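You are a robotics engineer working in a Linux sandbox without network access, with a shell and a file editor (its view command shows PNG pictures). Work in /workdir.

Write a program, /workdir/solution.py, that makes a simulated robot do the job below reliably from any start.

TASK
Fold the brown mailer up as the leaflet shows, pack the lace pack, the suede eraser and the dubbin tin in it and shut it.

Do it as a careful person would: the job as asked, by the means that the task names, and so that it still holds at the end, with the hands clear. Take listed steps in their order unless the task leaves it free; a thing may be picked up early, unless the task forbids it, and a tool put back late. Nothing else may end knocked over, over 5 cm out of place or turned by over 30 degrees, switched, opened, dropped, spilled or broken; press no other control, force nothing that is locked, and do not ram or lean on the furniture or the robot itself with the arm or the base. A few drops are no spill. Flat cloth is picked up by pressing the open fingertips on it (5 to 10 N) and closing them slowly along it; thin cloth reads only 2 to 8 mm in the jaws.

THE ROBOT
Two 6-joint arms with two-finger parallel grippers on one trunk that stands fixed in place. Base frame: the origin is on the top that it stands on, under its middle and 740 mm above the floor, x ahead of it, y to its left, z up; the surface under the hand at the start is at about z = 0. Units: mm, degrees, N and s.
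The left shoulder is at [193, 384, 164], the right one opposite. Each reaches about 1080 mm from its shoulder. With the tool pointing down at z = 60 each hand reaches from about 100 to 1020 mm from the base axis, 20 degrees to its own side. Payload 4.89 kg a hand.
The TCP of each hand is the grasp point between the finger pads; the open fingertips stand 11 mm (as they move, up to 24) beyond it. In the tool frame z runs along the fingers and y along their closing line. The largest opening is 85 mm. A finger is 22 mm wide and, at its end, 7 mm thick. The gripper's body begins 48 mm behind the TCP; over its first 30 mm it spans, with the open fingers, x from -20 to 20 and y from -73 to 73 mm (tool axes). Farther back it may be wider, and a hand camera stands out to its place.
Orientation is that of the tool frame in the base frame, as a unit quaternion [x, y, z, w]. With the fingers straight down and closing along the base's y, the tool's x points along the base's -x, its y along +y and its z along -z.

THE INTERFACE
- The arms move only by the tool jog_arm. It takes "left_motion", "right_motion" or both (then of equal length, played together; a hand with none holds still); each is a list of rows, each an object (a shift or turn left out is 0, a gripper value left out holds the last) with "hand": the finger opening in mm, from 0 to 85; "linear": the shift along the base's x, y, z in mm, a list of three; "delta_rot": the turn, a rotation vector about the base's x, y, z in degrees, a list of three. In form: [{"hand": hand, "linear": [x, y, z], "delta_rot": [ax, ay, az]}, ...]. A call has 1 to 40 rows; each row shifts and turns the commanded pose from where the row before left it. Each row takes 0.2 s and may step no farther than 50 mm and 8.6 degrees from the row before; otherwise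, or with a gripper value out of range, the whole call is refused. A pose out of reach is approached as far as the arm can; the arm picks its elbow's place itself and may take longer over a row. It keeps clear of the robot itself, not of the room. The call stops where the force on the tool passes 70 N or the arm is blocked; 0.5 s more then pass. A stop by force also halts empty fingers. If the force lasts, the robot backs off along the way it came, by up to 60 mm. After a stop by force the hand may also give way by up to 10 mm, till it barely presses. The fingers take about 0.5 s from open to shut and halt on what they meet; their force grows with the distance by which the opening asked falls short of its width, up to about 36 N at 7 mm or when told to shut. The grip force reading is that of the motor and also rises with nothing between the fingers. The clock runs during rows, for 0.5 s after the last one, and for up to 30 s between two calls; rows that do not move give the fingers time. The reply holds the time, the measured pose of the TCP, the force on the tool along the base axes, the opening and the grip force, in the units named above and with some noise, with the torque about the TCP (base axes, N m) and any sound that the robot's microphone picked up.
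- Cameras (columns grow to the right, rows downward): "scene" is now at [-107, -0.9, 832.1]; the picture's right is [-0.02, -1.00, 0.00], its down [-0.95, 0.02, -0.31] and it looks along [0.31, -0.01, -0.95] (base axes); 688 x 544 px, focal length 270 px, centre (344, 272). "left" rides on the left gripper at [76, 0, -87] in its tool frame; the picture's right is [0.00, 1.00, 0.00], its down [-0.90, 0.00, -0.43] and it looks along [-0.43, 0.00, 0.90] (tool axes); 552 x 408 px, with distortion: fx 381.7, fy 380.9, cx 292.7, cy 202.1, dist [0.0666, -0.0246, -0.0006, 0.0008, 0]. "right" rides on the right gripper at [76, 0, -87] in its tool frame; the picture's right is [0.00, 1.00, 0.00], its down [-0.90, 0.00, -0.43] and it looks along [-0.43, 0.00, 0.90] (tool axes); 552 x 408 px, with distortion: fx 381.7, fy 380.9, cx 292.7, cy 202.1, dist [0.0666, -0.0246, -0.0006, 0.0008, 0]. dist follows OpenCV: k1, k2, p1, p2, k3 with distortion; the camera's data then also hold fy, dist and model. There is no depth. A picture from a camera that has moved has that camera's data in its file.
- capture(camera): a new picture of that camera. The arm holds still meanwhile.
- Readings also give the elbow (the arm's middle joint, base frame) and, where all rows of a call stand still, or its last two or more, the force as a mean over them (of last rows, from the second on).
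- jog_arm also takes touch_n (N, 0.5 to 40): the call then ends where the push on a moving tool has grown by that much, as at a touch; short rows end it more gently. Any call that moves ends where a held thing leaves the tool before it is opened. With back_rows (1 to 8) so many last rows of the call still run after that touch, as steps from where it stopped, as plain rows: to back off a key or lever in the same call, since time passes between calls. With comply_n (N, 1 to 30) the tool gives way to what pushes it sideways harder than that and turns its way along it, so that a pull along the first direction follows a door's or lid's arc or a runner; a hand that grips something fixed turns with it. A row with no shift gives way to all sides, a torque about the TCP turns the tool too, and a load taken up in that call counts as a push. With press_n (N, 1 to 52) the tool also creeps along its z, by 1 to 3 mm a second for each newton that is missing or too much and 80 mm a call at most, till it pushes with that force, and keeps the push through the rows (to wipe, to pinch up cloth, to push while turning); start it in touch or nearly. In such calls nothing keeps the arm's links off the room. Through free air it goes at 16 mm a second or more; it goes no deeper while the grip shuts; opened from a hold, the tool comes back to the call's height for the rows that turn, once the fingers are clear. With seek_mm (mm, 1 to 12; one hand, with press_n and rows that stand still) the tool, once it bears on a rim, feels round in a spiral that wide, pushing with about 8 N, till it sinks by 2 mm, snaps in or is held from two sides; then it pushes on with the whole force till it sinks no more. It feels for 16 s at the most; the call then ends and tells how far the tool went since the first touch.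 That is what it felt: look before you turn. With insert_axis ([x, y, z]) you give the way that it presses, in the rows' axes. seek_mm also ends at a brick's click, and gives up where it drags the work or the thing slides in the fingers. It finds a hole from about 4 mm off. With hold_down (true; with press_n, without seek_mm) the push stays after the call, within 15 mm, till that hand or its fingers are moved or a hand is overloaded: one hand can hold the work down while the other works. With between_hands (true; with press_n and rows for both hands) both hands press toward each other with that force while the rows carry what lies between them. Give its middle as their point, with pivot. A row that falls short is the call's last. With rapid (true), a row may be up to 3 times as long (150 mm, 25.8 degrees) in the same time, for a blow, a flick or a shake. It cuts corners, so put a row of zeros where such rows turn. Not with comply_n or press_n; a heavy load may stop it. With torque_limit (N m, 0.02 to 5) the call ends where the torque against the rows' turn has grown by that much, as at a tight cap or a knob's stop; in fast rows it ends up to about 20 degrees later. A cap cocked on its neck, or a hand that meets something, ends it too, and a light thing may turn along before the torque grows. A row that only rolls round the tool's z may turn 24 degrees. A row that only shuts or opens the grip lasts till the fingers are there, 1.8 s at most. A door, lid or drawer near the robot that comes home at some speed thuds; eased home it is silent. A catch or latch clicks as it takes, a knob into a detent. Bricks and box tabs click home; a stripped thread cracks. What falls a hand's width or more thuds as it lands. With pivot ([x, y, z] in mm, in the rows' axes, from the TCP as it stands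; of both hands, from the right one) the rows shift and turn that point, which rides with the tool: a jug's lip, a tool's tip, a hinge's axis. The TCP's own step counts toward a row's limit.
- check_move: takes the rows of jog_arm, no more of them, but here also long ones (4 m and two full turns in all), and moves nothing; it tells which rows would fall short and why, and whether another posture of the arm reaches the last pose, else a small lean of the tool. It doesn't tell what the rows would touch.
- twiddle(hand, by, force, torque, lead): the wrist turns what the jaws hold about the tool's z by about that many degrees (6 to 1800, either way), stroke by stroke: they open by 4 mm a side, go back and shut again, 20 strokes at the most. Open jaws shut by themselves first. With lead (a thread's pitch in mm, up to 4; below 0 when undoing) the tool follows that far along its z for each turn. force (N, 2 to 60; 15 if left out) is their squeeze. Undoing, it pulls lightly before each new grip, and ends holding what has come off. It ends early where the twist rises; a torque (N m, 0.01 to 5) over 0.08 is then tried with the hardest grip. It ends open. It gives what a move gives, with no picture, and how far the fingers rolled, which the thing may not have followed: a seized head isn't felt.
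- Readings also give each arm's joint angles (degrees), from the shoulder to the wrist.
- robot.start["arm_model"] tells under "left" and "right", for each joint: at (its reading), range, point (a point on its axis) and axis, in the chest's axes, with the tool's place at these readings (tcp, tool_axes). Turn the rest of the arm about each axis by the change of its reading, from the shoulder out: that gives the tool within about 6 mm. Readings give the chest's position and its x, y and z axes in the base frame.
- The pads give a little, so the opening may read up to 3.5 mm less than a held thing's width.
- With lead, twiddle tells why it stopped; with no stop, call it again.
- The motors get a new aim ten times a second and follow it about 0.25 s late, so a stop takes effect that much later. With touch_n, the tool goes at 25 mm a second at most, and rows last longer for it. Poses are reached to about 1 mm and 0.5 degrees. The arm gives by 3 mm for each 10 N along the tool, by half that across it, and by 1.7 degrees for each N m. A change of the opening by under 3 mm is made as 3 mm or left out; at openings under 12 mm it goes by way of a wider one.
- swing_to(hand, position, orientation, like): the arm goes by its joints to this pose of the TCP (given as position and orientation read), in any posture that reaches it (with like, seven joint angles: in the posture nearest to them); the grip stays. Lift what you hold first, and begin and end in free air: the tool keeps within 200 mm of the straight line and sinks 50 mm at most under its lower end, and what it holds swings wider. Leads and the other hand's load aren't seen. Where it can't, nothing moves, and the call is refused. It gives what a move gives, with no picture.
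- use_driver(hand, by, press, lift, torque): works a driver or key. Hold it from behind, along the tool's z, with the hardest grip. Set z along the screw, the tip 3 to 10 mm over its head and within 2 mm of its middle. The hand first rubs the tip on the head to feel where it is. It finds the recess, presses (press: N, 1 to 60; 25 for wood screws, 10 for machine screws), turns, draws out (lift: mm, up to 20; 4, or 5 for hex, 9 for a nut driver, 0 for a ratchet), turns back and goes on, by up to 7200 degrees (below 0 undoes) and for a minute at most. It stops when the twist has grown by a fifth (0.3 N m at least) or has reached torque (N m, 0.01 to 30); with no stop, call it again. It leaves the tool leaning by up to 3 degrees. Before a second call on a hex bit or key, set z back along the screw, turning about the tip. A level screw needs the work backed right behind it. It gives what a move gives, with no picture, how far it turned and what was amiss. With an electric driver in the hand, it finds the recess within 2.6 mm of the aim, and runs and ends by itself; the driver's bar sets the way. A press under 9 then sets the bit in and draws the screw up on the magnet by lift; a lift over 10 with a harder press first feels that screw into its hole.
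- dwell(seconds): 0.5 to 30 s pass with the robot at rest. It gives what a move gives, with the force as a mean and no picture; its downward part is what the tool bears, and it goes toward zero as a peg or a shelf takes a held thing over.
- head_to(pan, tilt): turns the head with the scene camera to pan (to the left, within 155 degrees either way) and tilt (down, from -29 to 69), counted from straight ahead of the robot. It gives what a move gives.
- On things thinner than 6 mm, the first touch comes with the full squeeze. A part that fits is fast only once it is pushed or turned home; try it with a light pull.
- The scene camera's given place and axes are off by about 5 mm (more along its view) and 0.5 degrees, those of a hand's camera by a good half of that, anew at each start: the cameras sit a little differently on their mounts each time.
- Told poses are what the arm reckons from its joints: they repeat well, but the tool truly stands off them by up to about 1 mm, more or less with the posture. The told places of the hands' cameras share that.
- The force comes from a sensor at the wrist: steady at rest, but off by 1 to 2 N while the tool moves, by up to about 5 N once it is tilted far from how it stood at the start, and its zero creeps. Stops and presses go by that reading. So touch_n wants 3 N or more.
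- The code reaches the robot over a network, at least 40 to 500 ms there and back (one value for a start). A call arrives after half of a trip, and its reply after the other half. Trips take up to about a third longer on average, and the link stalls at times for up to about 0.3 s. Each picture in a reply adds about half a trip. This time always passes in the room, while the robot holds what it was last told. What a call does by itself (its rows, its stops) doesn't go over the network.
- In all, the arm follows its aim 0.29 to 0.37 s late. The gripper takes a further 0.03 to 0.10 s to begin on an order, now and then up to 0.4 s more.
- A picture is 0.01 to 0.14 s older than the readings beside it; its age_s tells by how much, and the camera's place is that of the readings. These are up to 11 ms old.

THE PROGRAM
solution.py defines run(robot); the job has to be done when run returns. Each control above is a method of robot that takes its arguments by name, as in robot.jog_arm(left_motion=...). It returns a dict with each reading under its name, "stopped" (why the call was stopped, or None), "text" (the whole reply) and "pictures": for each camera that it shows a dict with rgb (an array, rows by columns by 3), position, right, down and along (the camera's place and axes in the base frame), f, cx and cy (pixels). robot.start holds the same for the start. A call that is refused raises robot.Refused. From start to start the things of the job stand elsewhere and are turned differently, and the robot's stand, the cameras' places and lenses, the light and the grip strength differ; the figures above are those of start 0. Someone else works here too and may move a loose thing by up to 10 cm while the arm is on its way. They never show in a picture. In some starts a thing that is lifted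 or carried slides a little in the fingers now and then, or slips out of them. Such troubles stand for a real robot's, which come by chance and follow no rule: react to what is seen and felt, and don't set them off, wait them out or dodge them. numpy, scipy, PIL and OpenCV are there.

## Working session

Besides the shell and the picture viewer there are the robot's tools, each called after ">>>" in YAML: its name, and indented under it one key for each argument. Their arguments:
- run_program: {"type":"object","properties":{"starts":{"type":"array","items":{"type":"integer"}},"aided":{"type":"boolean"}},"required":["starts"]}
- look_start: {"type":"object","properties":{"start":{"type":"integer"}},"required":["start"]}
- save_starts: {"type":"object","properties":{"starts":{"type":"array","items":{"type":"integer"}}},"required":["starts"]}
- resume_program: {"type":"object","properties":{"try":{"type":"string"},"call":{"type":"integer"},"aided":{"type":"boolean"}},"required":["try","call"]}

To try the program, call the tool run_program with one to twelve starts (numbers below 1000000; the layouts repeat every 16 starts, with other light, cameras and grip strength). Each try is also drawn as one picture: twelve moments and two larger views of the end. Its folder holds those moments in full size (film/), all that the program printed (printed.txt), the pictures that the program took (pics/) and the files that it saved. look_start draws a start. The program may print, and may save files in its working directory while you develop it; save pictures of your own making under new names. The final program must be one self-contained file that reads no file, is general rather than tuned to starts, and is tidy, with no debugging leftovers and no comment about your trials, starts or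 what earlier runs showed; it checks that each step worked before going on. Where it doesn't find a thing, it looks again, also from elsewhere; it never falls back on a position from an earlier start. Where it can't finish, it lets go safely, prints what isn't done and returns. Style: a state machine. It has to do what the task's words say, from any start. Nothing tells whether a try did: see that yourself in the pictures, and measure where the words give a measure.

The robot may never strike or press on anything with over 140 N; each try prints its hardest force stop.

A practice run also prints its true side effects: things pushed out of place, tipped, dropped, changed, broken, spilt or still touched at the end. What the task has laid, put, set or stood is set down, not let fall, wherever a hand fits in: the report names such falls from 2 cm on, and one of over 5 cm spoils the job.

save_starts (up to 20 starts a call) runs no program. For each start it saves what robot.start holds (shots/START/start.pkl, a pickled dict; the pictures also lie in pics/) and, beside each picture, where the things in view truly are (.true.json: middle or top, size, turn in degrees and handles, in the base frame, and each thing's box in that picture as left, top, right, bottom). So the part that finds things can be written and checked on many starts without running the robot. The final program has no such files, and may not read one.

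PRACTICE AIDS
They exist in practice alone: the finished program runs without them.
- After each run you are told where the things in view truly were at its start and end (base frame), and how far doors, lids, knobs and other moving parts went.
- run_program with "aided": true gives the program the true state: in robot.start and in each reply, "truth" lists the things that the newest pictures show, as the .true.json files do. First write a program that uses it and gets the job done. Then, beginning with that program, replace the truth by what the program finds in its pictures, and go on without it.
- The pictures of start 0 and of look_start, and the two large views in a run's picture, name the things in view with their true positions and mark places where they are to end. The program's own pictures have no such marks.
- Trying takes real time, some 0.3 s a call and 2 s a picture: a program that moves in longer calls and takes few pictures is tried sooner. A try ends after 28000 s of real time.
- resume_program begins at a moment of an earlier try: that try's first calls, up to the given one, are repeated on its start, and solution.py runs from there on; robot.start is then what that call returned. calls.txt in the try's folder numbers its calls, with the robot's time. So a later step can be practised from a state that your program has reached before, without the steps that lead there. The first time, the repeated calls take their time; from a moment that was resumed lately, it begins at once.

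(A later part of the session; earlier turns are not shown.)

```bash
cd /workdir; ls; cat mk.sh; wc -l src/*
```

```text
__pycache__
build.sh
dev
mk.sh
pics
runs
shots
solution.py
src
src_ctx5
src_ctx7a
src_ctx8a
src_ctx9a
start0
tmp
#!/bin/sh
cd /workdir && cat src/a_core.py src/b_paths.py src/c_sight.py src/d_job.py > solution.py
for f in "$@"; do cat dev/$f.py >> solution.py; done
python3 -m py_compile solution.py
  301 src/a_core.py
  150 src/b_paths.py
  380 src/c_sight.py
  465 src/d_job.py
 1296 total
```

```bash
cd /workdir; cat src/a_core.py src/b_paths.py
```

```text
"""Fold the mailer, pack the three goods and shut the lid.

The job is a state machine: each state works one stroke with both hands, then the right hand's
camera measures the mailer, and the state is left only when its goal is seen or heard to hold.
"""
import re
from collections import Counter, namedtuple

import cv2
import numpy as np
from scipy.optimize import least_squares
from scipy.spatial.transform import Rotation

X, Y, Z = np.eye(3)
LEFT, RIGHT = -1, 1
HIGH = 290.0


class Failed(Exception):
    """A stroke did not go as planned."""


# ---------------------------------------------------------------- poses

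def vec(*values):
    return np.array(values, float)


def unit(v):
    return v / np.linalg.norm(v)


def cosd(degrees):
    return np.cos(np.radians(degrees))


def sind(degrees):
    return np.sin(np.radians(degrees))


def spin(degrees):
    """Matrix of a rotation vector."""
    return Rotation.from_rotvec(degrees, degrees=True).as_matrix()


def bearing(azimuth, tilt=90):
    """Unit vector that leans from the vertical by tilt toward an azimuth."""
    return vec(cosd(azimuth) * sind(tilt), sind(azimuth) * sind(tilt), cosd(tilt))


def fingertip(opening):
    """How far the fingertips stand beyond the TCP."""
    return np.interp(opening, [0, 20, 40, 60, 85], [23.8, 23.9, 22.5, 18.9, 10.8])


def between(knots, count):
    """The knots of a path with count points on each leg."""
    return [point for a, b in zip(knots, knots[1:]) for point in np.linspace(a, b, count + 1)[1:]]


class Pose(namedtuple('Pose', 'point axes offset opening')):
    """A point of the tool (offset, in tool axes) at a place, with the jaws' opening."""

    @property
    def tcp(self):
        return self.point - self.axes @ self.offset

    def shifted(self, shift):
        return self._replace(point=self.point + shift)

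    def backed(self, distance):
        return self.shifted(-distance * self.axes[:, 2])

    def at_height(self, z):
        return self.shifted((z - self.point[2]) * Z)

    def opened(self, opening):
        return self._replace(opening=opening)

    def turned(self, centre, axis, degrees):
        turn = spin(axis * degrees)
        return self._replace(point=centre + turn @ (self.point - centre), axes=turn @ self.axes)


class Frame:
    """A frame on the table; side LEFT mirrors it, so one stroke serves both sides."""

    def __init__(self, x, y, yaw, z=0.0, side=RIGHT):
        self.x, self.y, self.yaw, self.z = x, y, yaw, z
        self.origin = vec(x, y, z)
        self.axes = np.column_stack([side * bearing(yaw), bearing(yaw + 90), Z])

    def mirrored(self, side):
        return Frame(self.x, self.y, self.yaw, self.z, side)

    def point(self, u, v, z):
        return self.origin + self.axes @ vec(u, v, z)

    def way(self, u, v, z):
        return self.axes @ vec(u, v, z)

    def local(self, point):
        return (point - self.origin) @ self.axes

    def near(self, other, distance, degrees=180):
        return np.linalg.norm(self.origin - other.origin) < distance and abs(self.yaw - other.yaw) < degrees

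    def tool(self, tip, camera, lean=(0, 0), lead=0.0, opening=0.0):
        """Fingertip at tip, wrist leaning (azimuth, tilt), camera toward an azimuth.

        lead moves the reference point along the tool's x, to an edge of the fingertip."""
        z = -self.axes @ bearing(*lean)
        x = self.axes @ bearing(camera)
        x = unit(x - z * (x @ z))
        return Pose(self.point(*tip), np.column_stack([x, np.cross(z, x), z]),
                    vec(lead, 0, fingertip(opening)), opening)

    def against(self, spot, normal, camera, lean=(0, 0)):
        """Shut fingertip touching a spot on a face that has this outward normal."""
        pose, normal = self.tool(spot, camera, lean), self.way(*normal)
        return pose.shifted(normal * (np.abs(normal @ pose.axes[:, :2]) @ [11, 7]))


BASE = Frame(0, 0, 0)


# ---------------------------------------------------------------- hands

class Link:
    """The robot, its newest readings and the clicks that it has heard."""

    def __init__(self, robot):
        self.robot, self.reading, self.clicks = robot, robot.start, 0

    def call(self, control, **arguments):
        try:
            self.reading = getattr(self.robot, control)(**arguments)
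        except self.robot.Refused as refusal:
            raise Failed(f'the robot refused a move: {refusal}')
        self.clicks += self.reading['text'].count('click')
        return self.reading['stopped']


class Hand:
    """One arm, moved along lists of poses."""

    def __init__(self, link, side):
        self.link, self.name = link, 'left' if side == LEFT else 'right'
        self.home = BASE.tool((350, 240 if side == LEFT else -340, HIGH), -110 * side)
        self.lowest = HIGH if side == LEFT else 130
        self.aim = self.measured(self.home).opened(float(self.read('opening')))

    def read(self, what):
        return np.array(self.link.reading[f'{self.name}_{what}'], float)

    def measured(self, like):
        """The pose that the arm reports, referred to the same tool point as like."""
        axes = Rotation.from_quat(self.read('orientation')).as_matrix()
        return like._replace(point=self.read('position') + axes @ like.offset, axes=axes)

    def raised(self, pose):
        """The pose at the height of travel, which for the right hand sinks under the left arm."""
        return pose.at_height(max(pose.point[2], np.interp(pose.point[1], [130, 220], [HIGH, self.lowest])))

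    def holds(self):
        """Whether something keeps the jaws apart; wide open ones are only splayed by a push."""
        return self.aim.opening < min(self.read('opening') - 1.5, 60)

    def track(self, poses, step, turn):
        """Poses on the way through the given ones, one for each row."""
        track, last = [], self.aim
        for pose in poses:
            start = last.tcp + last.axes @ pose.offset
            twist = Rotation.from_matrix(pose.axes @ last.axes.T).as_rotvec(degrees=True)
            count = int(max(np.linalg.norm(pose.point - start) / step, np.linalg.norm(twist) / turn)) + 1
            track += [Pose(start + share * (pose.point - start), spin(twist * share) @ last.axes, pose.offset,
                           last.opening + share * (pose.opening - last.opening))
                      for share in np.arange(1, count + 1) / count]
            last = pose
        return track

    def rows(self, track):
        return [{'linear': (pose.tcp - last.tcp).tolist(),
                 'delta_rot': Rotation.from_matrix(pose.axes @ last.axes.T).as_rotvec(degrees=True).tolist(),
                 'hand': float(np.clip(pose.opening, 0, 85))}
                for last, pose in zip([self.aim] + track, track)]

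    def jog(self, rows, **options):
        return self.link.call('jog_arm', **{self.name + '_motion': rows}, **options)

    def move(self, *poses, step=44.0, turn=8.0, holding=False):
        """Follow the poses, step mm a row. Card that leaves the jaws matters only when holding."""
        track = self.track(poses, step, turn)
        while track:
            part, track = track[:40], track[40:]
            stopped = self.jog(self.rows(part))
            if not stopped:
                self.aim = part[-1]
                continue
            row = re.search(r'row (\d+)', stopped)
            done = int(np.clip(int(row.group(1)), 1, len(part))) if row else len(part)
            self.aim = self.measured(part[done - 1])
            if 'left the tool' not in stopped:
                raise Failed(f'the {self.name} arm {stopped}')
            if holding and not self.holds():
                raise Failed(f'the {self.name} hand lost its hold')
            track = self.track(part[done:] + track or part[-1:], step, turn)

    def fly(self, *poses, **options):
        """Move through free air and check that the arm got there."""
        goal = poses[-1]
        for _ in range(3):
            self.move(*poses, **options)
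            self.aim, poses = self.measured(goal), [goal]
            if np.linalg.norm(self.aim.point - goal.point) < 1.2:
                return
        if np.linalg.norm(self.aim.point - goal.point) > 4:
            raise Failed(f'the {self.name} arm cannot reach {goal.point.round()}')

    def reach(self, *poses):
        """Travel above everything, and come down to the first pose."""
        start, end = self.raised(self.aim), self.raised(poses[0])
        passes_shoulder = (start.point[1] - 440) * (end.point[1] - 440) < 0
        detour = [self.home.shifted(vec(40, 200, 10))] if passes_shoulder else []
        self.fly(start, *detour, end, *poses)

    def grip(self, opening):
        """Set the jaws, wait for them and return what they read."""
        self.jog([{'hand': opening}] * 4)
        self.aim = self.aim.opened(opening)
        return float(self.read('opening'))

    def pinch(self, pose, opening, approach=0):
        """Come astride one sheet of card and shut the jaws on it."""
        self.reach(pose.opened(opening).backed(approach), pose.opened(opening))
        if not 1.5 < self.grip(0) < 8:
            raise Failed('there is no card between the jaws')

    def withdraw(self):
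        """Let go of the card, and draw the fingers straight back."""
        if self.raised(self.aim).point[2] < self.aim.point[2] + 10:
            return
        if self.holds():
            self.grip(min(float(self.read('opening')) + 22, 85))
        self.move(self.aim.backed(20), step=10)
        self.move(self.aim.backed(25), self.raised(self.aim.backed(25)))

    def park(self):
        """Clear the way for the other hand."""
        self.withdraw()
        if np.linalg.norm(self.aim.point - self.home.point) > 20:
            self.reach(self.home)

    def feel(self, pose, force=3.0, step=1.0, missed=None):
        """Move toward the pose till the tool touches; missed is the complaint if it does not."""
        touched = self.jog(self.rows(self.track([pose], step, 8.0)[:40]), touch_n=force)
        self.aim = self.measured(pose)
        if touched and 'as much as was asked' not in touched:
            raise Failed(f'the {self.name} arm {touched}')
        if missed and not touched:
            raise Failed(missed)
        return touched

    def land(self, pose, force=3.0):
        """Come down till the fingertips touch, near the pose."""
        self.reach(pose.shifted(12 * Z))
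        self.feel(pose.shifted(-8 * Z), force, missed='there is nothing under the fingers')

    def bear(self, force):
        """Press down on what the fingertips touch, and keep the push."""
        self.jog([{}] * 6, press_n=force, hold_down=True, insert_axis=[0, 0, -1])
        self.aim = self.measured(self.aim)

    def hold(self, pose, force):
        """Come down on the card and keep it pressed to the table."""
        self.land(pose, 4)
        self.bear(force)

    def drag(self, pose, shift):
        """Draw what lies under the fingertip along; the fingertip slips by a fifth of the way."""
        self.land(pose)
        down = self.aim.shifted(-2 * Z)
        self.move(down, down, down.shifted(1.25 * shift), step=5)

    def catch_edge(self, pose, way, force):
        """From beside a cut edge, press the fingertip on it so that friction can lift it."""
        if pose.point[2] < 3:
            self.land(pose.at_height(0))
            self.move(self.aim.shifted(0.35 * Z))
        else:
            self.reach(pose)
        idle = self.read('wrist_force')
        self.feel(self.aim.shifted(23 * way), step=0.7, missed='the edge of the card is not there')
        for _ in range(6):
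            lack = force + (self.read('wrist_force') - idle) @ way
            if lack < 1:
                break
            self.move(self.aim.shifted(way * np.clip(0.4 * lack, 0.8, 2.5)), step=1)
        return self.aim


# ---------------------------------------------------------------- paths
# In a mailer's frame u runs to the right and v toward the lid, from the middle of the floor.

FLAT_PLACE = Frame(210, -115, -85)
FRONT_PLACE = Frame(278, -80, -72)
EAR_PLACES = {RIGHT: Frame(282, -77, -76), LEFT: Frame(295, -85, -93)}
SIDE_PLACES = {LEFT: Frame(295, -85, -93), RIGHT: Frame(290, 10, -85)}
BOX_PLACE = Frame(315, -20, -82)
AWAY_PLACE = Frame(315, -100, -82)
SPARE_PLACE = Frame(225, 115, -90)
LEFT_ASIDE = BASE.tool((110, 760, 440), 180)

SIDE_RAISE = [(264, 4, 0, 0), (256, 4, 0, 0), (243, 46, 0, 0), (221, 80, 8, 0), (168, 108, 25, 40), (118, 122, 35, 85),
              (80, 125, 35, 85), (58, 119, 35, 85), (42, 103, 35, 80)]
SIDE_REGRIP = [(130, 135, 40, 60), (130, 72, 40, 60), (106, 72, 40, 60), (92, 86, 40, 60), (64, 86, 38, 60)]
SIDE_ROLL = [(34, 80, 35, 68), (40, 56, 20, 53), (56, 36, 5, 35), (59, 21, 0, 32)]
SIDE_SQUEEZE = [(25, 21), (19, 21), (14, 21), (11, 21), (10, 20), (9, 18.5), (8, 17), (7, 15.5)]
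FLAP_CREASE = [(-3, 3), (-15, 30), (-28, 60), (-38, 85), (-42, 105)]
FLAP_GATHER = [(-8, 25, 24, 80), (0, 52, 24, 80), (8, 75, 24, 80), (10, 95, 22, 70), (10, 110, 20, 52),
               (10, 120, 20, 38.8), (30, 120, 0, 38.8), (47, 120, -17, 38.8), (64, 120, -34, 38.8)]
PACKING = [(98, 0), (66, 0), (55, 0.25), (45, 0.52), (36, 0.78), (28, 1)]
LID_PUSH = [(64, 36, -34, 38.8), (68, 36, -5, 62), (78, 30, 0, 62), (86, 25, 0, 62), (90, 25, 0, 62)]


def on_wall(end, angle, along, out=0.0):
    """(v, z) of a point of the front (-1) or back (1) wall, out from its middle plane."""
    return end * (51.5 + along * cosd(angle) + out * sind(angle)), 1.6 + along * sind(angle) - out * cosd(angle)


def on_lid(lid, flap, along, out=0.0):
    """(v, z) of a point along the flap from its crease (below 0: along the lid), out from its outside."""
    angle = lid + flap * (along > 0)
    return (vec(51.5, 77.1) + 99.5 * vec(-sind(lid), cosd(lid)) + along * vec(-sind(angle), cosd(angle))
            + (out + 1.6) * vec(cosd(angle), sind(angle)))


def floor_hold_pose(M):
    return M.tool((40, -8, 7), -130, (-130, 18), opening=70)


def panel_hold_pose(M):
    return M.tool((158, 0, 3.2), 20, (20, 28), lead=11)


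def side_hold_pose(M):
    return M.tool((92.3, 10, 78), 0, (0, 25))


def front_pinch_pose(M, u=50, lean=12):
    return M.tool((u, -51.5, 42), 0, (0, lean))


def flap_pinch_pose(M, angle, u=0, lean=0):
    """Jaws on the tuck flap, with the back wall and the lid standing at this angle."""
    return M.tool((u, 51.5, 206), 0, (0, lean)).turned(M.point(0, 51.5, 1.6), np.cross(M.way(0, 1, 0), Z), angle - 90)


def chain_hook_pose(M, angle):
    """Finger behind the far end of the tuck flap."""
    camera, tilt = np.interp(angle, [40, 72], [0, 70]), np.interp(angle, [40, 50, 72], [0, 8, 34])
    return M.against((10, *on_wall(1, angle, 241)), (0, 1, 0), camera, (90, tilt)).backed(-24)


def back_push_pose(M, angle):
    along = np.interp(angle, [76, 82, 90, 100], [190, 150, 105, 58])
    tilt = np.interp(angle, [90, 100, 150], [36, 33, 0])
    return M.against((10, *on_wall(1, angle, along, 1.6)), (0, sind(angle), -cosd(angle)), 70, (90, tilt))


def front_hook_pose(M, angle, below=14):
    v, z = on_wall(-1, angle, 75.5, 1.6)
    return M.tool((-30, v, max(z - below, 2)), -90, lead=-11)


def front_push_pose(M, angle):
    lean = -90, np.interp(angle, [110, 150], [0, 10])
    return M.against((-30, *on_wall(-1, angle, 58, 1.6)), (0, -sind(angle), -cosd(angle)), -90, lean)


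def ear_spot(end, angle, along, height):
    spot = (85 + along * cosd(angle) + 1.6 * sind(angle),
            end * (51.5 - along * sind(angle) + 1.6 * cosd(angle)), height)
    return spot, (sind(angle), end * cosd(angle), 0)


def back_ear_pose(M, angle):
    """Finger low on the ear, from the side, with the gripper passing round and under the lid's wing."""
    return M.against(*ear_spot(1, angle, np.interp(angle, [20, 70], [39, 33]), 16), -10, (-9, 46.5))


def ear_tuck_pose(M, angle):
    return M.against(*ear_spot(1, angle, 30, 52), -90, (-90, 28))


def front_ear_pose(M, angle):
    return M.against(*ear_spot(-1, angle, 30, 48), 0)


def side_pose(M, u, z, lean, opening):
    """Jaws across the side wall, the inner finger's tip at (u, z)."""
    centre = (u + opening / 2 * cosd(lean), -16, z - opening / 2 * sind(lean))
    return M.tool(centre, -90, (0, lean), opening=opening)


def wing_pose(M, angle):
    spot = (77.5 + 40 * cosd(angle) + 1.6 * sind(angle), 51.5 - 40 * sind(angle) + 1.6 * cosd(angle), 125)
    lean = np.interp(angle, [40, 100, 170], [10, -55, -62]), np.interp(angle, [100, 170], [20, 32])
    return M.against(spot, (sind(angle), cosd(angle), 0), -90, lean)


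def crease_pose(M, lid, flap):
    """Jaws on the tuck flap, pointing at its crease."""
    return M.tool((42, *on_lid(lid, flap, 30, -1.6)), 0, (-90, lid + flap))


def jaws_across(M, tip, finger, lean, opening):
    """Jaws across the lid with the front (-1) or the rear (1) finger's tip at (v, z); lean is backward."""
    v, z = tip - finger * opening / 2 * vec(cosd(lean), -sind(lean))
    return M.tool((20, v, z), 0, (90, lean), opening=opening)


def gather_pose(M, lid, flap, lean, opening):
    return jaws_across(M, on_lid(lid, flap, 36), -1, lean, opening)


def lid_pose(M, lid, behind, lean, opening):
    return jaws_across(M, on_lid(lid, 0, -behind), 1, lean, opening)


def carry_pose(place, z, opening):
    """Jaws across a good whose length runs along the place's u."""
    return place.tool((0, 0, z), 0, (0, 12), opening=opening)


def packing_pose(B, u, v, z, opening):
    """Fingertips in the box, rolled so that the wrist stays over its middle."""
    pose = B.tool((u, v, z), -90, (-90, 12), opening=opening)
    return pose.turned(pose.point, B.way(0, 1, 0), -u / 2)


def view_pose(eye, target, below):
    """The hand's camera at eye, looking at target, with the picture's lower side toward below."""
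    along = unit(target - eye)
    down = unit(below - along * (below @ along))
    x, z = -0.903 * down - 0.429 * along, -0.429 * down + 0.903 * along
    axes = np.column_stack([unit(x), np.cross(down, along), unit(z)])
    tip = vec(0, 0, fingertip(85))
    return Pose(eye + axes @ (tip - vec(76, 0, -87)), axes, tip, 85.0)
```

```bash
cd /workdir; cat src/c_sight.py
```

```text
# ---------------------------------------------------------------- shapes

def strip(length, near, far=None):
    return [(0, -near), (length, -(far or near)), (length, far or near), (0, near)]


def block(along, across, up):
    return np.array([(a, b, c) for a in along for b in across for c in up], float)


def mailer_panels():
    """Each crease: the panel that it is on, its place and heading there, and the outline beyond it."""
    ear = [(0, 3), (43, 3), (47, 7), (47, 61), (24, 74.5), (0, 74.5)]
    wing = [(0, 3), (20, 7), (37, 16), (52, 29), (65.5, 45), (65.5, 70), (0, 96)]
    flap = [(a, side * b) for a, b in [(0, 72.5), (46, 72.5), (58, 69), (65.5, 61), (68.5, 50)] for side in (-1, 1)]
    panels = {FLOOR: (None, (51.5, 0), 180, strip(103, 88)),
              BACK: (None, (51.5, 0), 0, strip(75.5, 85)),
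              FRONT: (FLOOR, (103, 0), 0, strip(75.5, 85)),
              LID: (BACK, (75.5, 0), 0, strip(99.5, 77.5)),
              FLAP: (LID, (99.5, 0), 0, flap)}
    for side in (LEFT, RIGHT):
        panels.update({('back ear', side): (BACK, (0, 85 * side), 90 * side, ear),
                       ('front ear', side): (FRONT, (0, 85 * side), 90 * side, ear),
                       ('wing', side): (LID, (0, 77.5 * side), 90 * side, wing),
                       ('outer', side): (FLOOR, (51.5, 88 * side), 90 * side, strip(76, 53.5)),
                       ('top', side): (('outer', side), (76, 0), 0, strip(6.5, 49)),
                       ('inner', side): (('top', side), (6.5, 0), 0, strip(74, 49, 46.5))})
    return {crease: (parent, vec(*place, 0), np.column_stack([bearing(heading), abs(bearing(heading + 90)), Z]),
                     np.array([(*corner, face) for face in (-1.6, 1.6) for corner in outline]))
            for crease, (parent, place, heading, outline) in panels.items()}


FLOOR, BACK, FRONT, LID, FLAP = (('floor', 0), ('back', 0), ('front', 0), ('lid', 0), ('flap', 0))
PANELS = mailer_panels()
PLACE = {'x': 30, 'y': 30, 'yaw': 10}
MOUNT = {('mount', i): spread for i, spread in enumerate([2, 2, 4, 0.3, 0.3, 0.3])}

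# A good is known by its coloured solids and their range of tint, counted from the card's; its place in
# the box is at (u, v), and length leaves room for the eraser's bare end whichever way it points.
Good = namedtuple('Good', 'name solids tints length width u v')
SLEEVE = [block((-22, 22), across, up)
          for across, up in [((-14.2, 14.2), (16, 17)), ((-14.2, -14), (2, 17)), ((14, 14.2), (2, 17))]]
TIN_LID = [np.array([26.7 * bearing(a) + z * Z for a in range(0, 360, 18) for z in (10, 17)])]
GOODS = (Good('lace pack', [block((-44.7, 44.7), (-15.7, 15.7), (1, 17))], ((-0.2, 0.38), (0.2, 9)), 90, 32, -48, 2.5),
         Good('suede eraser', SLEEVE, ((-9, -0.25), (-0.42, 9)), 84, 29, 49, 2),
         Good('dubbin tin', TIN_LID, ((0.25, -9), (9, 0.08)), 54, 54, 1, 2))


def frame_of(shape):
    return Frame(shape['x'], shape['y'], shape['yaw'])


def panel_frames(shape):
    """Origin and axes of each panel: away from its crease, along it, and toward the inside."""
    box = frame_of(shape)
    frames = {None: (box.point(0, 0, 1.6), box.axes[:, [1, 0, 2]])}
    for crease, (parent, place, heading, _) in PANELS.items():
        (origin, axes), c, s = frames[parent], cosd(shape[crease]), sind(shape[crease])
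        frames[crease] = origin + axes @ place, axes @ heading @ np.array([[c, 0, -s], [0, 1, 0], [s, 0, c]])
    return frames


def mailer_solids(shape):
    frames = panel_frames(shape)
    return [frames[crease][0] + panel[3] @ frames[crease][1].T for crease, panel in PANELS.items()]


def stowage_fault(good, place):
    """The least shift (u, v) that brings a good in the box clear of where the wings and the tuck flap come down."""
    half = np.abs(place.axes[:2, :2]) @ (good.length / 2, good.width / 2)
    half_u, half_v = half if good.length > good.width else (good.width / 2,) * 2
    return vec(np.clip(place.x, half_u - 75, 75 - half_u) - place.x, max(half_v - 46.5 - place.y, 0))


def good_solids(good, shape):
    place = frame_of(shape)
    return [place.point(0, 0, shape['z']) + solid @ (place.axes @ spin(shape['tilt'] * Y)).T for solid in good.solids]


# ---------------------------------------------------------------- sight

FINGERS = [np.int32([(0, 408), (0, 372), (45, 345), (105, 272), (148, 268), (155, 320), (108, 408)]),
           np.int32([(437, 268), (430, 320), (478, 408), (552, 408), (552, 355), (482, 272)])]


class View:
    """A picture without distortion; match is 1 where it shows the thing sought, -1 where not, 0 where unknown."""

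    def __init__(self, picture, zoom=1.0):
        focal, centre = vec(picture['f'], picture['fy']), vec(picture['cx'], picture['cy'])
        self.focal, self.centre = zoom * focal, zoom * (centre + 0.5) - 0.5
        self.position = np.array(picture['position'])
        self.axes = np.column_stack([picture[axis] for axis in ('right', 'down', 'along')])
        lens = np.column_stack([focal[0] * X, focal[1] * Y, vec(*centre, 1)]), np.array(picture['dist'])
        layers = np.dstack([picture['rgb'], cv2.fillPoly(np.ones(picture['rgb'].shape[:2]), FINGERS, 0)])
        layers = cv2.resize(cv2.undistort(np.float32(layers), *lens), None, None, zoom, zoom, cv2.INTER_AREA)
        self.free = cv2.erode(layers[..., 3], np.ones((11, 11)), borderValue=0) > 0.99
        self.rgb = cv2.GaussianBlur(layers[..., :3], (0, 0), 0.7)
        logs = np.log(self.rgb + 4)
        self.brightness, self.tint = logs[..., 1], logs[..., :2] - logs[..., 1:]
        self.match = None

    def camera(self, shape):
        mount = [shape[key] for key in MOUNT]
        return self.position + self.axes @ mount[:3], self.axes @ spin(mount[3:])

    def project(self, points, shape):
        position, axes = self.camera(shape)
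        local = (points - position) @ axes
        return self.centre + self.focal * local[..., :2] / np.maximum(local[..., 2:], 1)

    def locate(self, pixel, z, shape):
        """The point at height z that a pixel shows."""
        position, axes = self.camera(shape)
        ray = axes @ vec(*(pixel - self.centre) / self.focal, 1)
        return position + ray * (z - position[2]) / ray[2]

    def outlines(self, solids, shape):
        return np.split(self.project(np.vstack(solids), shape), np.cumsum([len(solid) for solid in solids[:-1]]))

    def paint(self, solids, shape, shrink=1):
        """The solids' silhouette; filling makes it a pixel too wide, which the erosion takes off."""
        canvas = np.zeros(np.array(self.free.shape) // shrink, np.uint8)
        for pixels in self.outlines(solids, shape):
            cv2.fillConvexPoly(canvas, cv2.convexHull(np.int32(((pixels + 0.5) / shrink - 1) * 8)), 1, shift=3)
        return cv2.erode(canvas, np.ones((2, 2)))

    def edges(self, solids, shape, reach):
        """Points on the solids' outline (two corners and a share), each with its normal and the picture's edge."""
        marks, first = [], 0
        for pixels in self.outlines(solids, shape):
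            hull = cv2.convexHull(pixels.astype(np.float32), returnPoints=False)[:, 0]
            for a, b in zip(hull, np.roll(hull, -1)):
                count = int(np.linalg.norm(pixels[b] - pixels[a]) / 5)
                marks += [(first + a, first + b, (i + 0.5) / count) for i in range(count)]
            first += len(pixels)
        marks, corners = np.reshape(marks, (-1, 3)), np.vstack(solids)
        ends = self.project(corners[marks[:, :2].astype(int)], shape)
        normals = (ends[:, 1] - ends[:, 0])[:, ::-1] * [1, -1]
        normals /= np.linalg.norm(normals, axis=1, keepdims=True)
        spots = self.project(marked(corners, marks), shape)

        def across(picture, steps):
            return sample(picture, spots[:, None] + steps[:, None] * normals[:, None])

        bare = across(self.paint(solids, shape), vec(2.5, 5)).max(axis=1) < 0.5
        seen = bare & (across(self.free, vec(-3, 3)).min(axis=1) > 0.5)
        steps = np.arange(-reach - 2, reach + 2.1, 0.5)
        drop = cv2.filter2D(across(self.match, steps), -1, np.sign(np.arange(4., -5, -1))[None] / 8)[:, 4:-4]
        best = np.argmax(drop - 0.15 * np.abs(steps[4:-4]) / reach, axis=1)
        edges = spots + steps[4 + best, None] * normals
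        clear = drop[np.arange(len(best)), best] > 0.4
        return marks[seen], normals[seen], edges[seen], clear[seen]


def sample(picture, pixels):
    return cv2.remap(picture.astype(np.float32), pixels.astype(np.float32), None, cv2.INTER_LINEAR)


def marked(corners, marks):
    share = marks[:, 2:]
    return (1 - share) * corners[marks[:, 0].astype(int)] + share * corners[marks[:, 1].astype(int)]


class Fit:
    """Lays a model (from a shape to convex solids) on what the views show."""

    def __init__(self, model, views):
        self.model, self.views = model, views
        self.small = [cv2.resize(np.float32(view.match), None, fx=1 / 3, fy=1 / 3, interpolation=cv2.INTER_AREA)
                      for view in views]

    def cover(self, shape):
        """Pixels under the model that show the thing, less those that do not."""
        solids = self.model(shape)
        return 9 * sum(np.vdot(view.paint(solids, shape, 3), small) for view, small in zip(self.views, self.small))

    def place(self, shape, turns, reach):
        """The best of the turns, and of the shifts within reach pixels."""
        view, margin, shapes = self.views[-1], reach // 3, []
        padded = cv2.copyMakeBorder(self.small[-1], *[margin] * 4, cv2.BORDER_CONSTANT, value=0)
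        middle = vec(shape['x'], shape['y'], np.vstack(self.model(shape))[:, 2].mean())
        for turn in turns:
            turned = {**shape, 'yaw': shape['yaw'] + turn}
            figure = view.paint(self.model(turned), shape, 3).astype(np.float32)
            shift = 3 * (vec(*cv2.minMaxLoc(cv2.matchTemplate(padded, figure, cv2.TM_CCORR))[3]) - margin)
            turned['x'], turned['y'], _ = view.locate(view.project(middle, shape) + shift, middle[2], shape)
            shapes.append(turned)
        return max([shape] + shapes, key=self.cover)

    def bend(self, shape, crease, angles):
        """The best of a crease's angles; where the pictures do not tell, it stays as it is."""
        return max([shape] + [{**shape, crease: angle} for angle in angles],
                   key=lambda bent: self.cover(bent) - 4 * abs(bent[crease] - shape[crease]))

    def refine(self, shape, prior, spreads):
        """Draw the model's outline onto the pictures' edges; also gives the share of it that lies on them."""
        keys, spread = list(spreads), np.array(list(spreads.values()), float)
        for reach in (12, 9, 6, 4, 3, 3):
            found = [view.edges(self.model(shape), shape, reach) for view in self.views]

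            def misses(trial):
                corners = np.vstack(self.model(trial))
                return np.concatenate([((view.project(marked(corners, marks), trial) - edges) * normals).sum(axis=1)
                                       for view, (marks, normals, edges, _) in zip(self.views, found)])

            miss, clear, step = misses(shape), np.concatenate([edges[3] for edges in found]), np.zeros(len(keys))
            slopes = np.column_stack([(misses({**shape, key: shape[key] + 0.1}) - miss) / 0.1 for key in keys])
            pull = vec(*[prior[key] - shape[key] for key in keys]) / spread ** 2
            for scale in (reach, reach / 2, reach / 3, reach / 3):
                weighted = slopes.T * clear / (1 + ((miss + slopes @ step) / scale) ** 2) / 4
                step = np.linalg.solve(weighted @ slopes + np.diag(spread ** -2), pull - weighted @ miss)
            shape = {**shape, **{key: shape[key] + change for key, change in zip(keys, step)}}
        return shape, np.sum(clear & (np.abs(miss + slopes @ step) < 2)) / max(len(miss), 20)


class Eye:
    """The right hand's camera, and what it has measured of the mailer."""

    def __init__(self, hand):
        self.hand, self.found, self.tint = hand, False, None
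        self.shape = dict.fromkeys(['x', 'y', 'yaw', *PANELS, *MOUNT], 0.0)
        self.rest = dict.fromkeys(PANELS, 0.0)
        self.expected, self.settled, self.contents, self.overview = {}, set(), {}, None

    @property
    def box(self):
        return frame_of({**self.shape, **self.expected})

    def expect(self, crease, angle):
        self.expected[crease] = angle

    def expect_at(self, place):
        self.expected.update(x=place.x, y=place.y, yaw=place.yaw)

    def settle(self, crease, angle):
        """Take note of a crease that the locked walls keep at this angle."""
        self.shape[crease] = self.rest[crease] = angle
        self.expected.pop(crease, None)
        self.settled.add(crease)

    def view(self, zoom=1.0):
        return View(self.hand.link.robot.capture(camera=self.hand.name)['pictures'][self.hand.name], zoom)

    def card_view(self, pose):
        """In any light card is warmer than the table by the same amount; what is warmer still tells nothing."""
        self.hand.reach(pose)
        view = self.view()
        warmth = view.tint.sum(axis=2)
        if not self.found:
            counts, levels = np.histogram(warmth[view.free], 200, (-0.6, 1.4))
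            counts = np.convolve(counts, np.hanning(11), 'same')
            level = levels[np.argmax(counts[:-24] * counts[24:])] + 0.245
            self.tint = np.median(view.tint[np.abs(warmth - level) < 0.08], axis=0)
        view.match = np.interp(warmth - self.tint.sum(), [-0.22, -0.02, 0.08, 0.16], [-1, 1, 1, 0]) * view.free
        return view

    def survey(self, stand):
        """Find the flat blank, and from its known outline how the camera sits on its mount."""
        views = [self.card_view(view_pose(stand + 470 * Z, stand, X))]
        fit, shape = Fit(mailer_solids, views), {**self.shape, 'x': stand[0], 'y': stand[1], 'yaw': 0}
        for turns, reach in ((range(0, 360, 5), 180), (range(-4, 5), 30), ([0], 9)):
            shape = fit.place(shape, turns, reach)
        shape, agreement = fit.refine(shape, shape, PLACE)
        if agreement < 0.3:
            raise Failed('the blank is not in sight')
        box = frame_of(shape)
        middle = np.maximum(box.point(0, 50, 0), vec(200, -300, 0))
        views += [self.card_view(view_pose(middle + z * Z, middle, box.way(*below, 0)))
                  for z, below in ((450, (-1, 0.1)), (450, (1, 0.1)), (260, (0, 1)))]
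        shape, agreement = Fit(mailer_solids, views).refine(shape, shape, {**PLACE, **MOUNT})
        if agreement < 0.6:
            raise Failed('the views of the blank do not agree')
        self.shape, self.found = {**shape, 'yaw': (shape['yaw'] + 270) % 360 - 270}, True

    def look(self):
        """Measure the mailer anew; where the fit is poor, look from elsewhere and search more widely."""
        box, lying = self.box, max(self.shape[BACK], self.expected.get(BACK, 0)) < 50
        free = [crease for crease in PANELS if crease not in self.settled and (crease != FLOOR or lying)]
        loose = [crease for crease in free if crease in self.expected or crease in (FLOOR, BACK)]
        for u, v, z in ((0, -20, 440), (-50, -60, 480), (50, 0, 480)):
            eye = np.maximum(box.point(u, v, z), vec(190, -300, 0))
            view = self.card_view(view_pose(eye, box.point(0, 25, 0), box.way(0, 1, 0)))
            shape, agreement = self.measure(view, free, loose, 48 if u else 8)
            if agreement > 0.6:
                shape[BACK], shape[FLOOR] = shape[BACK] + shape[FLOOR], 0.0
                shape.update({ear: ear_angle(view, shape, ear) for ear in loose if 'ear' in ear[0] and shape[ear] > 20})
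                self.rest.update({crease: shape[crease] for crease in loose})
                self.shape, self.expected, self.overview = shape, {}, view
                return
            box, loose = frame_of(shape), free
        raise Failed('the mailer does not look as it should')

    def measure(self, view, free, loose, turn):
        """Search from the expected shape, and from the last seen one in case that agrees clearly better."""
        fit, finds = Fit(mailer_solids, [view]), []
        spreads = {**dict.fromkeys(self.settled, 0.4), **dict.fromkeys(free, 2), **dict.fromkeys(loose, 10), **PLACE}
        for shape in [{**self.shape, **self.expected}] + [self.shape] * bool(self.expected):
            for turns, reach in ((range(-turn, turn + 1, 4), 120), ((-2, 0, 2), 15)):
                shape = fit.place(shape, turns, reach)
                for crease in loose:
                    shape = fit.bend(shape, crease, range(0, 25, 3) if crease == FLOOR else range(-21, 112, 3))
            prior = {**shape, **self.rest, **{crease: shape[crease] for crease in loose}}
            finds.append(fit.refine(shape, prior, spreads))
        return finds[-1] if finds[-1][1] > finds[0][1] + 0.03 else finds[0]

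    def spot(self, good, view, base=4.0, play=1.0):
        """Where a good is whose underside is near the height base; None if the view does not show it."""
        tint = view.tint - self.tint
        inside = np.minimum(tint - good.tints[0], good.tints[1] - tint).min(axis=2)
        view.match = cv2.morphologyEx(np.clip(inside / 0.1, -1, 1), cv2.MORPH_CLOSE, np.ones((5, 5))) * view.free
        fit, best, place = Fit(lambda trial: good_solids(good, trial), [view]), 0.45, None
        _, _, blobs, middles = cv2.connectedComponentsWithStats(np.uint8(view.match > 0))
        for area, middle in zip(blobs[1:, cv2.CC_STAT_AREA], middles[1:]):
            x, y, _ = view.locate(middle, base + 14, self.shape)
            shape = {**self.shape, 'x': x, 'y': y, 'yaw': -90, 'z': base, 'tilt': 0}
            if 0.2 < area / max(view.paint(fit.model(shape), shape).sum(), 1) < 2:
                shape = fit.place(fit.place(shape, range(0, 180, 10), 21), range(-6, 7, 3), 9)
                shape, agreement = fit.refine(shape, shape, {**PLACE, 'z': play, 'tilt': play})
                if agreement > best:
                    yaw = (shape['yaw'] + 205) % 180 - 205 if good.length > good.width else -90
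                    best, place = agreement, Frame(shape['x'], shape['y'], yaw)
        return place

    def sight(self, good, view):
        """Spot a good that lies somewhere, and note whether that is in the box."""
        place = self.spot(good, view)
        if place:
            u, v, _ = self.box.local(place.origin)
            self.contents[good.name] = Frame(u, v, place.yaw - self.box.yaw) if abs(u) < 80 and abs(v) < 50 else None
        return place

    def in_box(self, good):
        """A good's place in the box's frame, or None. One that is hidden is where it was last seen or put."""
        self.sight(good, self.overview)
        return self.contents.get(good.name)

    def find(self, good):
        """Search the tray, then the table round the box."""
        for eye, target, below in (((150, 90, 300), (130, 260, 0), Y), ((190, 40, 430), (240, 120, 0), X),
                                   ((200, -85, 470), (250, -85, 0), X)):
            self.hand.reach(view_pose(vec(*eye), vec(*target), below))
            place = self.sight(good, self.view())
            if place:
                return place
        raise Failed(f'the {good.name} is not in sight')

    def follow(self, good, place):
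        """Come down over a good, looking again till it stays where it was seen."""
        for z in (120, 60, 60, 60):
            self.hand.fly(carry_pose(place, z, 85))
            before, place = place, self.spot(good, self.view())
            if not place:
                break
            if z == 60 and place.near(before, 5):
                return place
        raise Failed(f'the {good.name} has been moved')

    def overhang(self, good):
        """How far the held good's middle is from the fingertips; where glare hides it, touch has to tell."""
        tips = self.hand.aim.point
        place = self.spot(good, self.view(0.5), tips[2] - 6, 2)
        overhang = (place.origin - tips) * (1, 1, 0) if place else np.zeros(3)
        if np.linalg.norm(overhang) > 16:
            raise Failed(f'the {good.name} has slid in the jaws')
        return overhang


def ear_angle(view, shape, ear):
    """A folded ear stands in front of other card, so it is told by the flutes in its cut edge."""
    rim = np.array(between([vec(4, 74.5, 0), vec(24, 74.5, 0), vec(46, 62, 0)], 10))

    def ripple(angle):
        origin, axes = panel_frames({**shape, ear: angle})[ear]
        lines = sample(view.brightness, view.project(origin + np.stack([rim, rim - 3.5 * Z]) @ axes.T, shape))
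        on, beside = np.abs(np.diff(lines)).mean(axis=1)
        return on - beside

    return float(max(range(15, 120), key=ripple))
```

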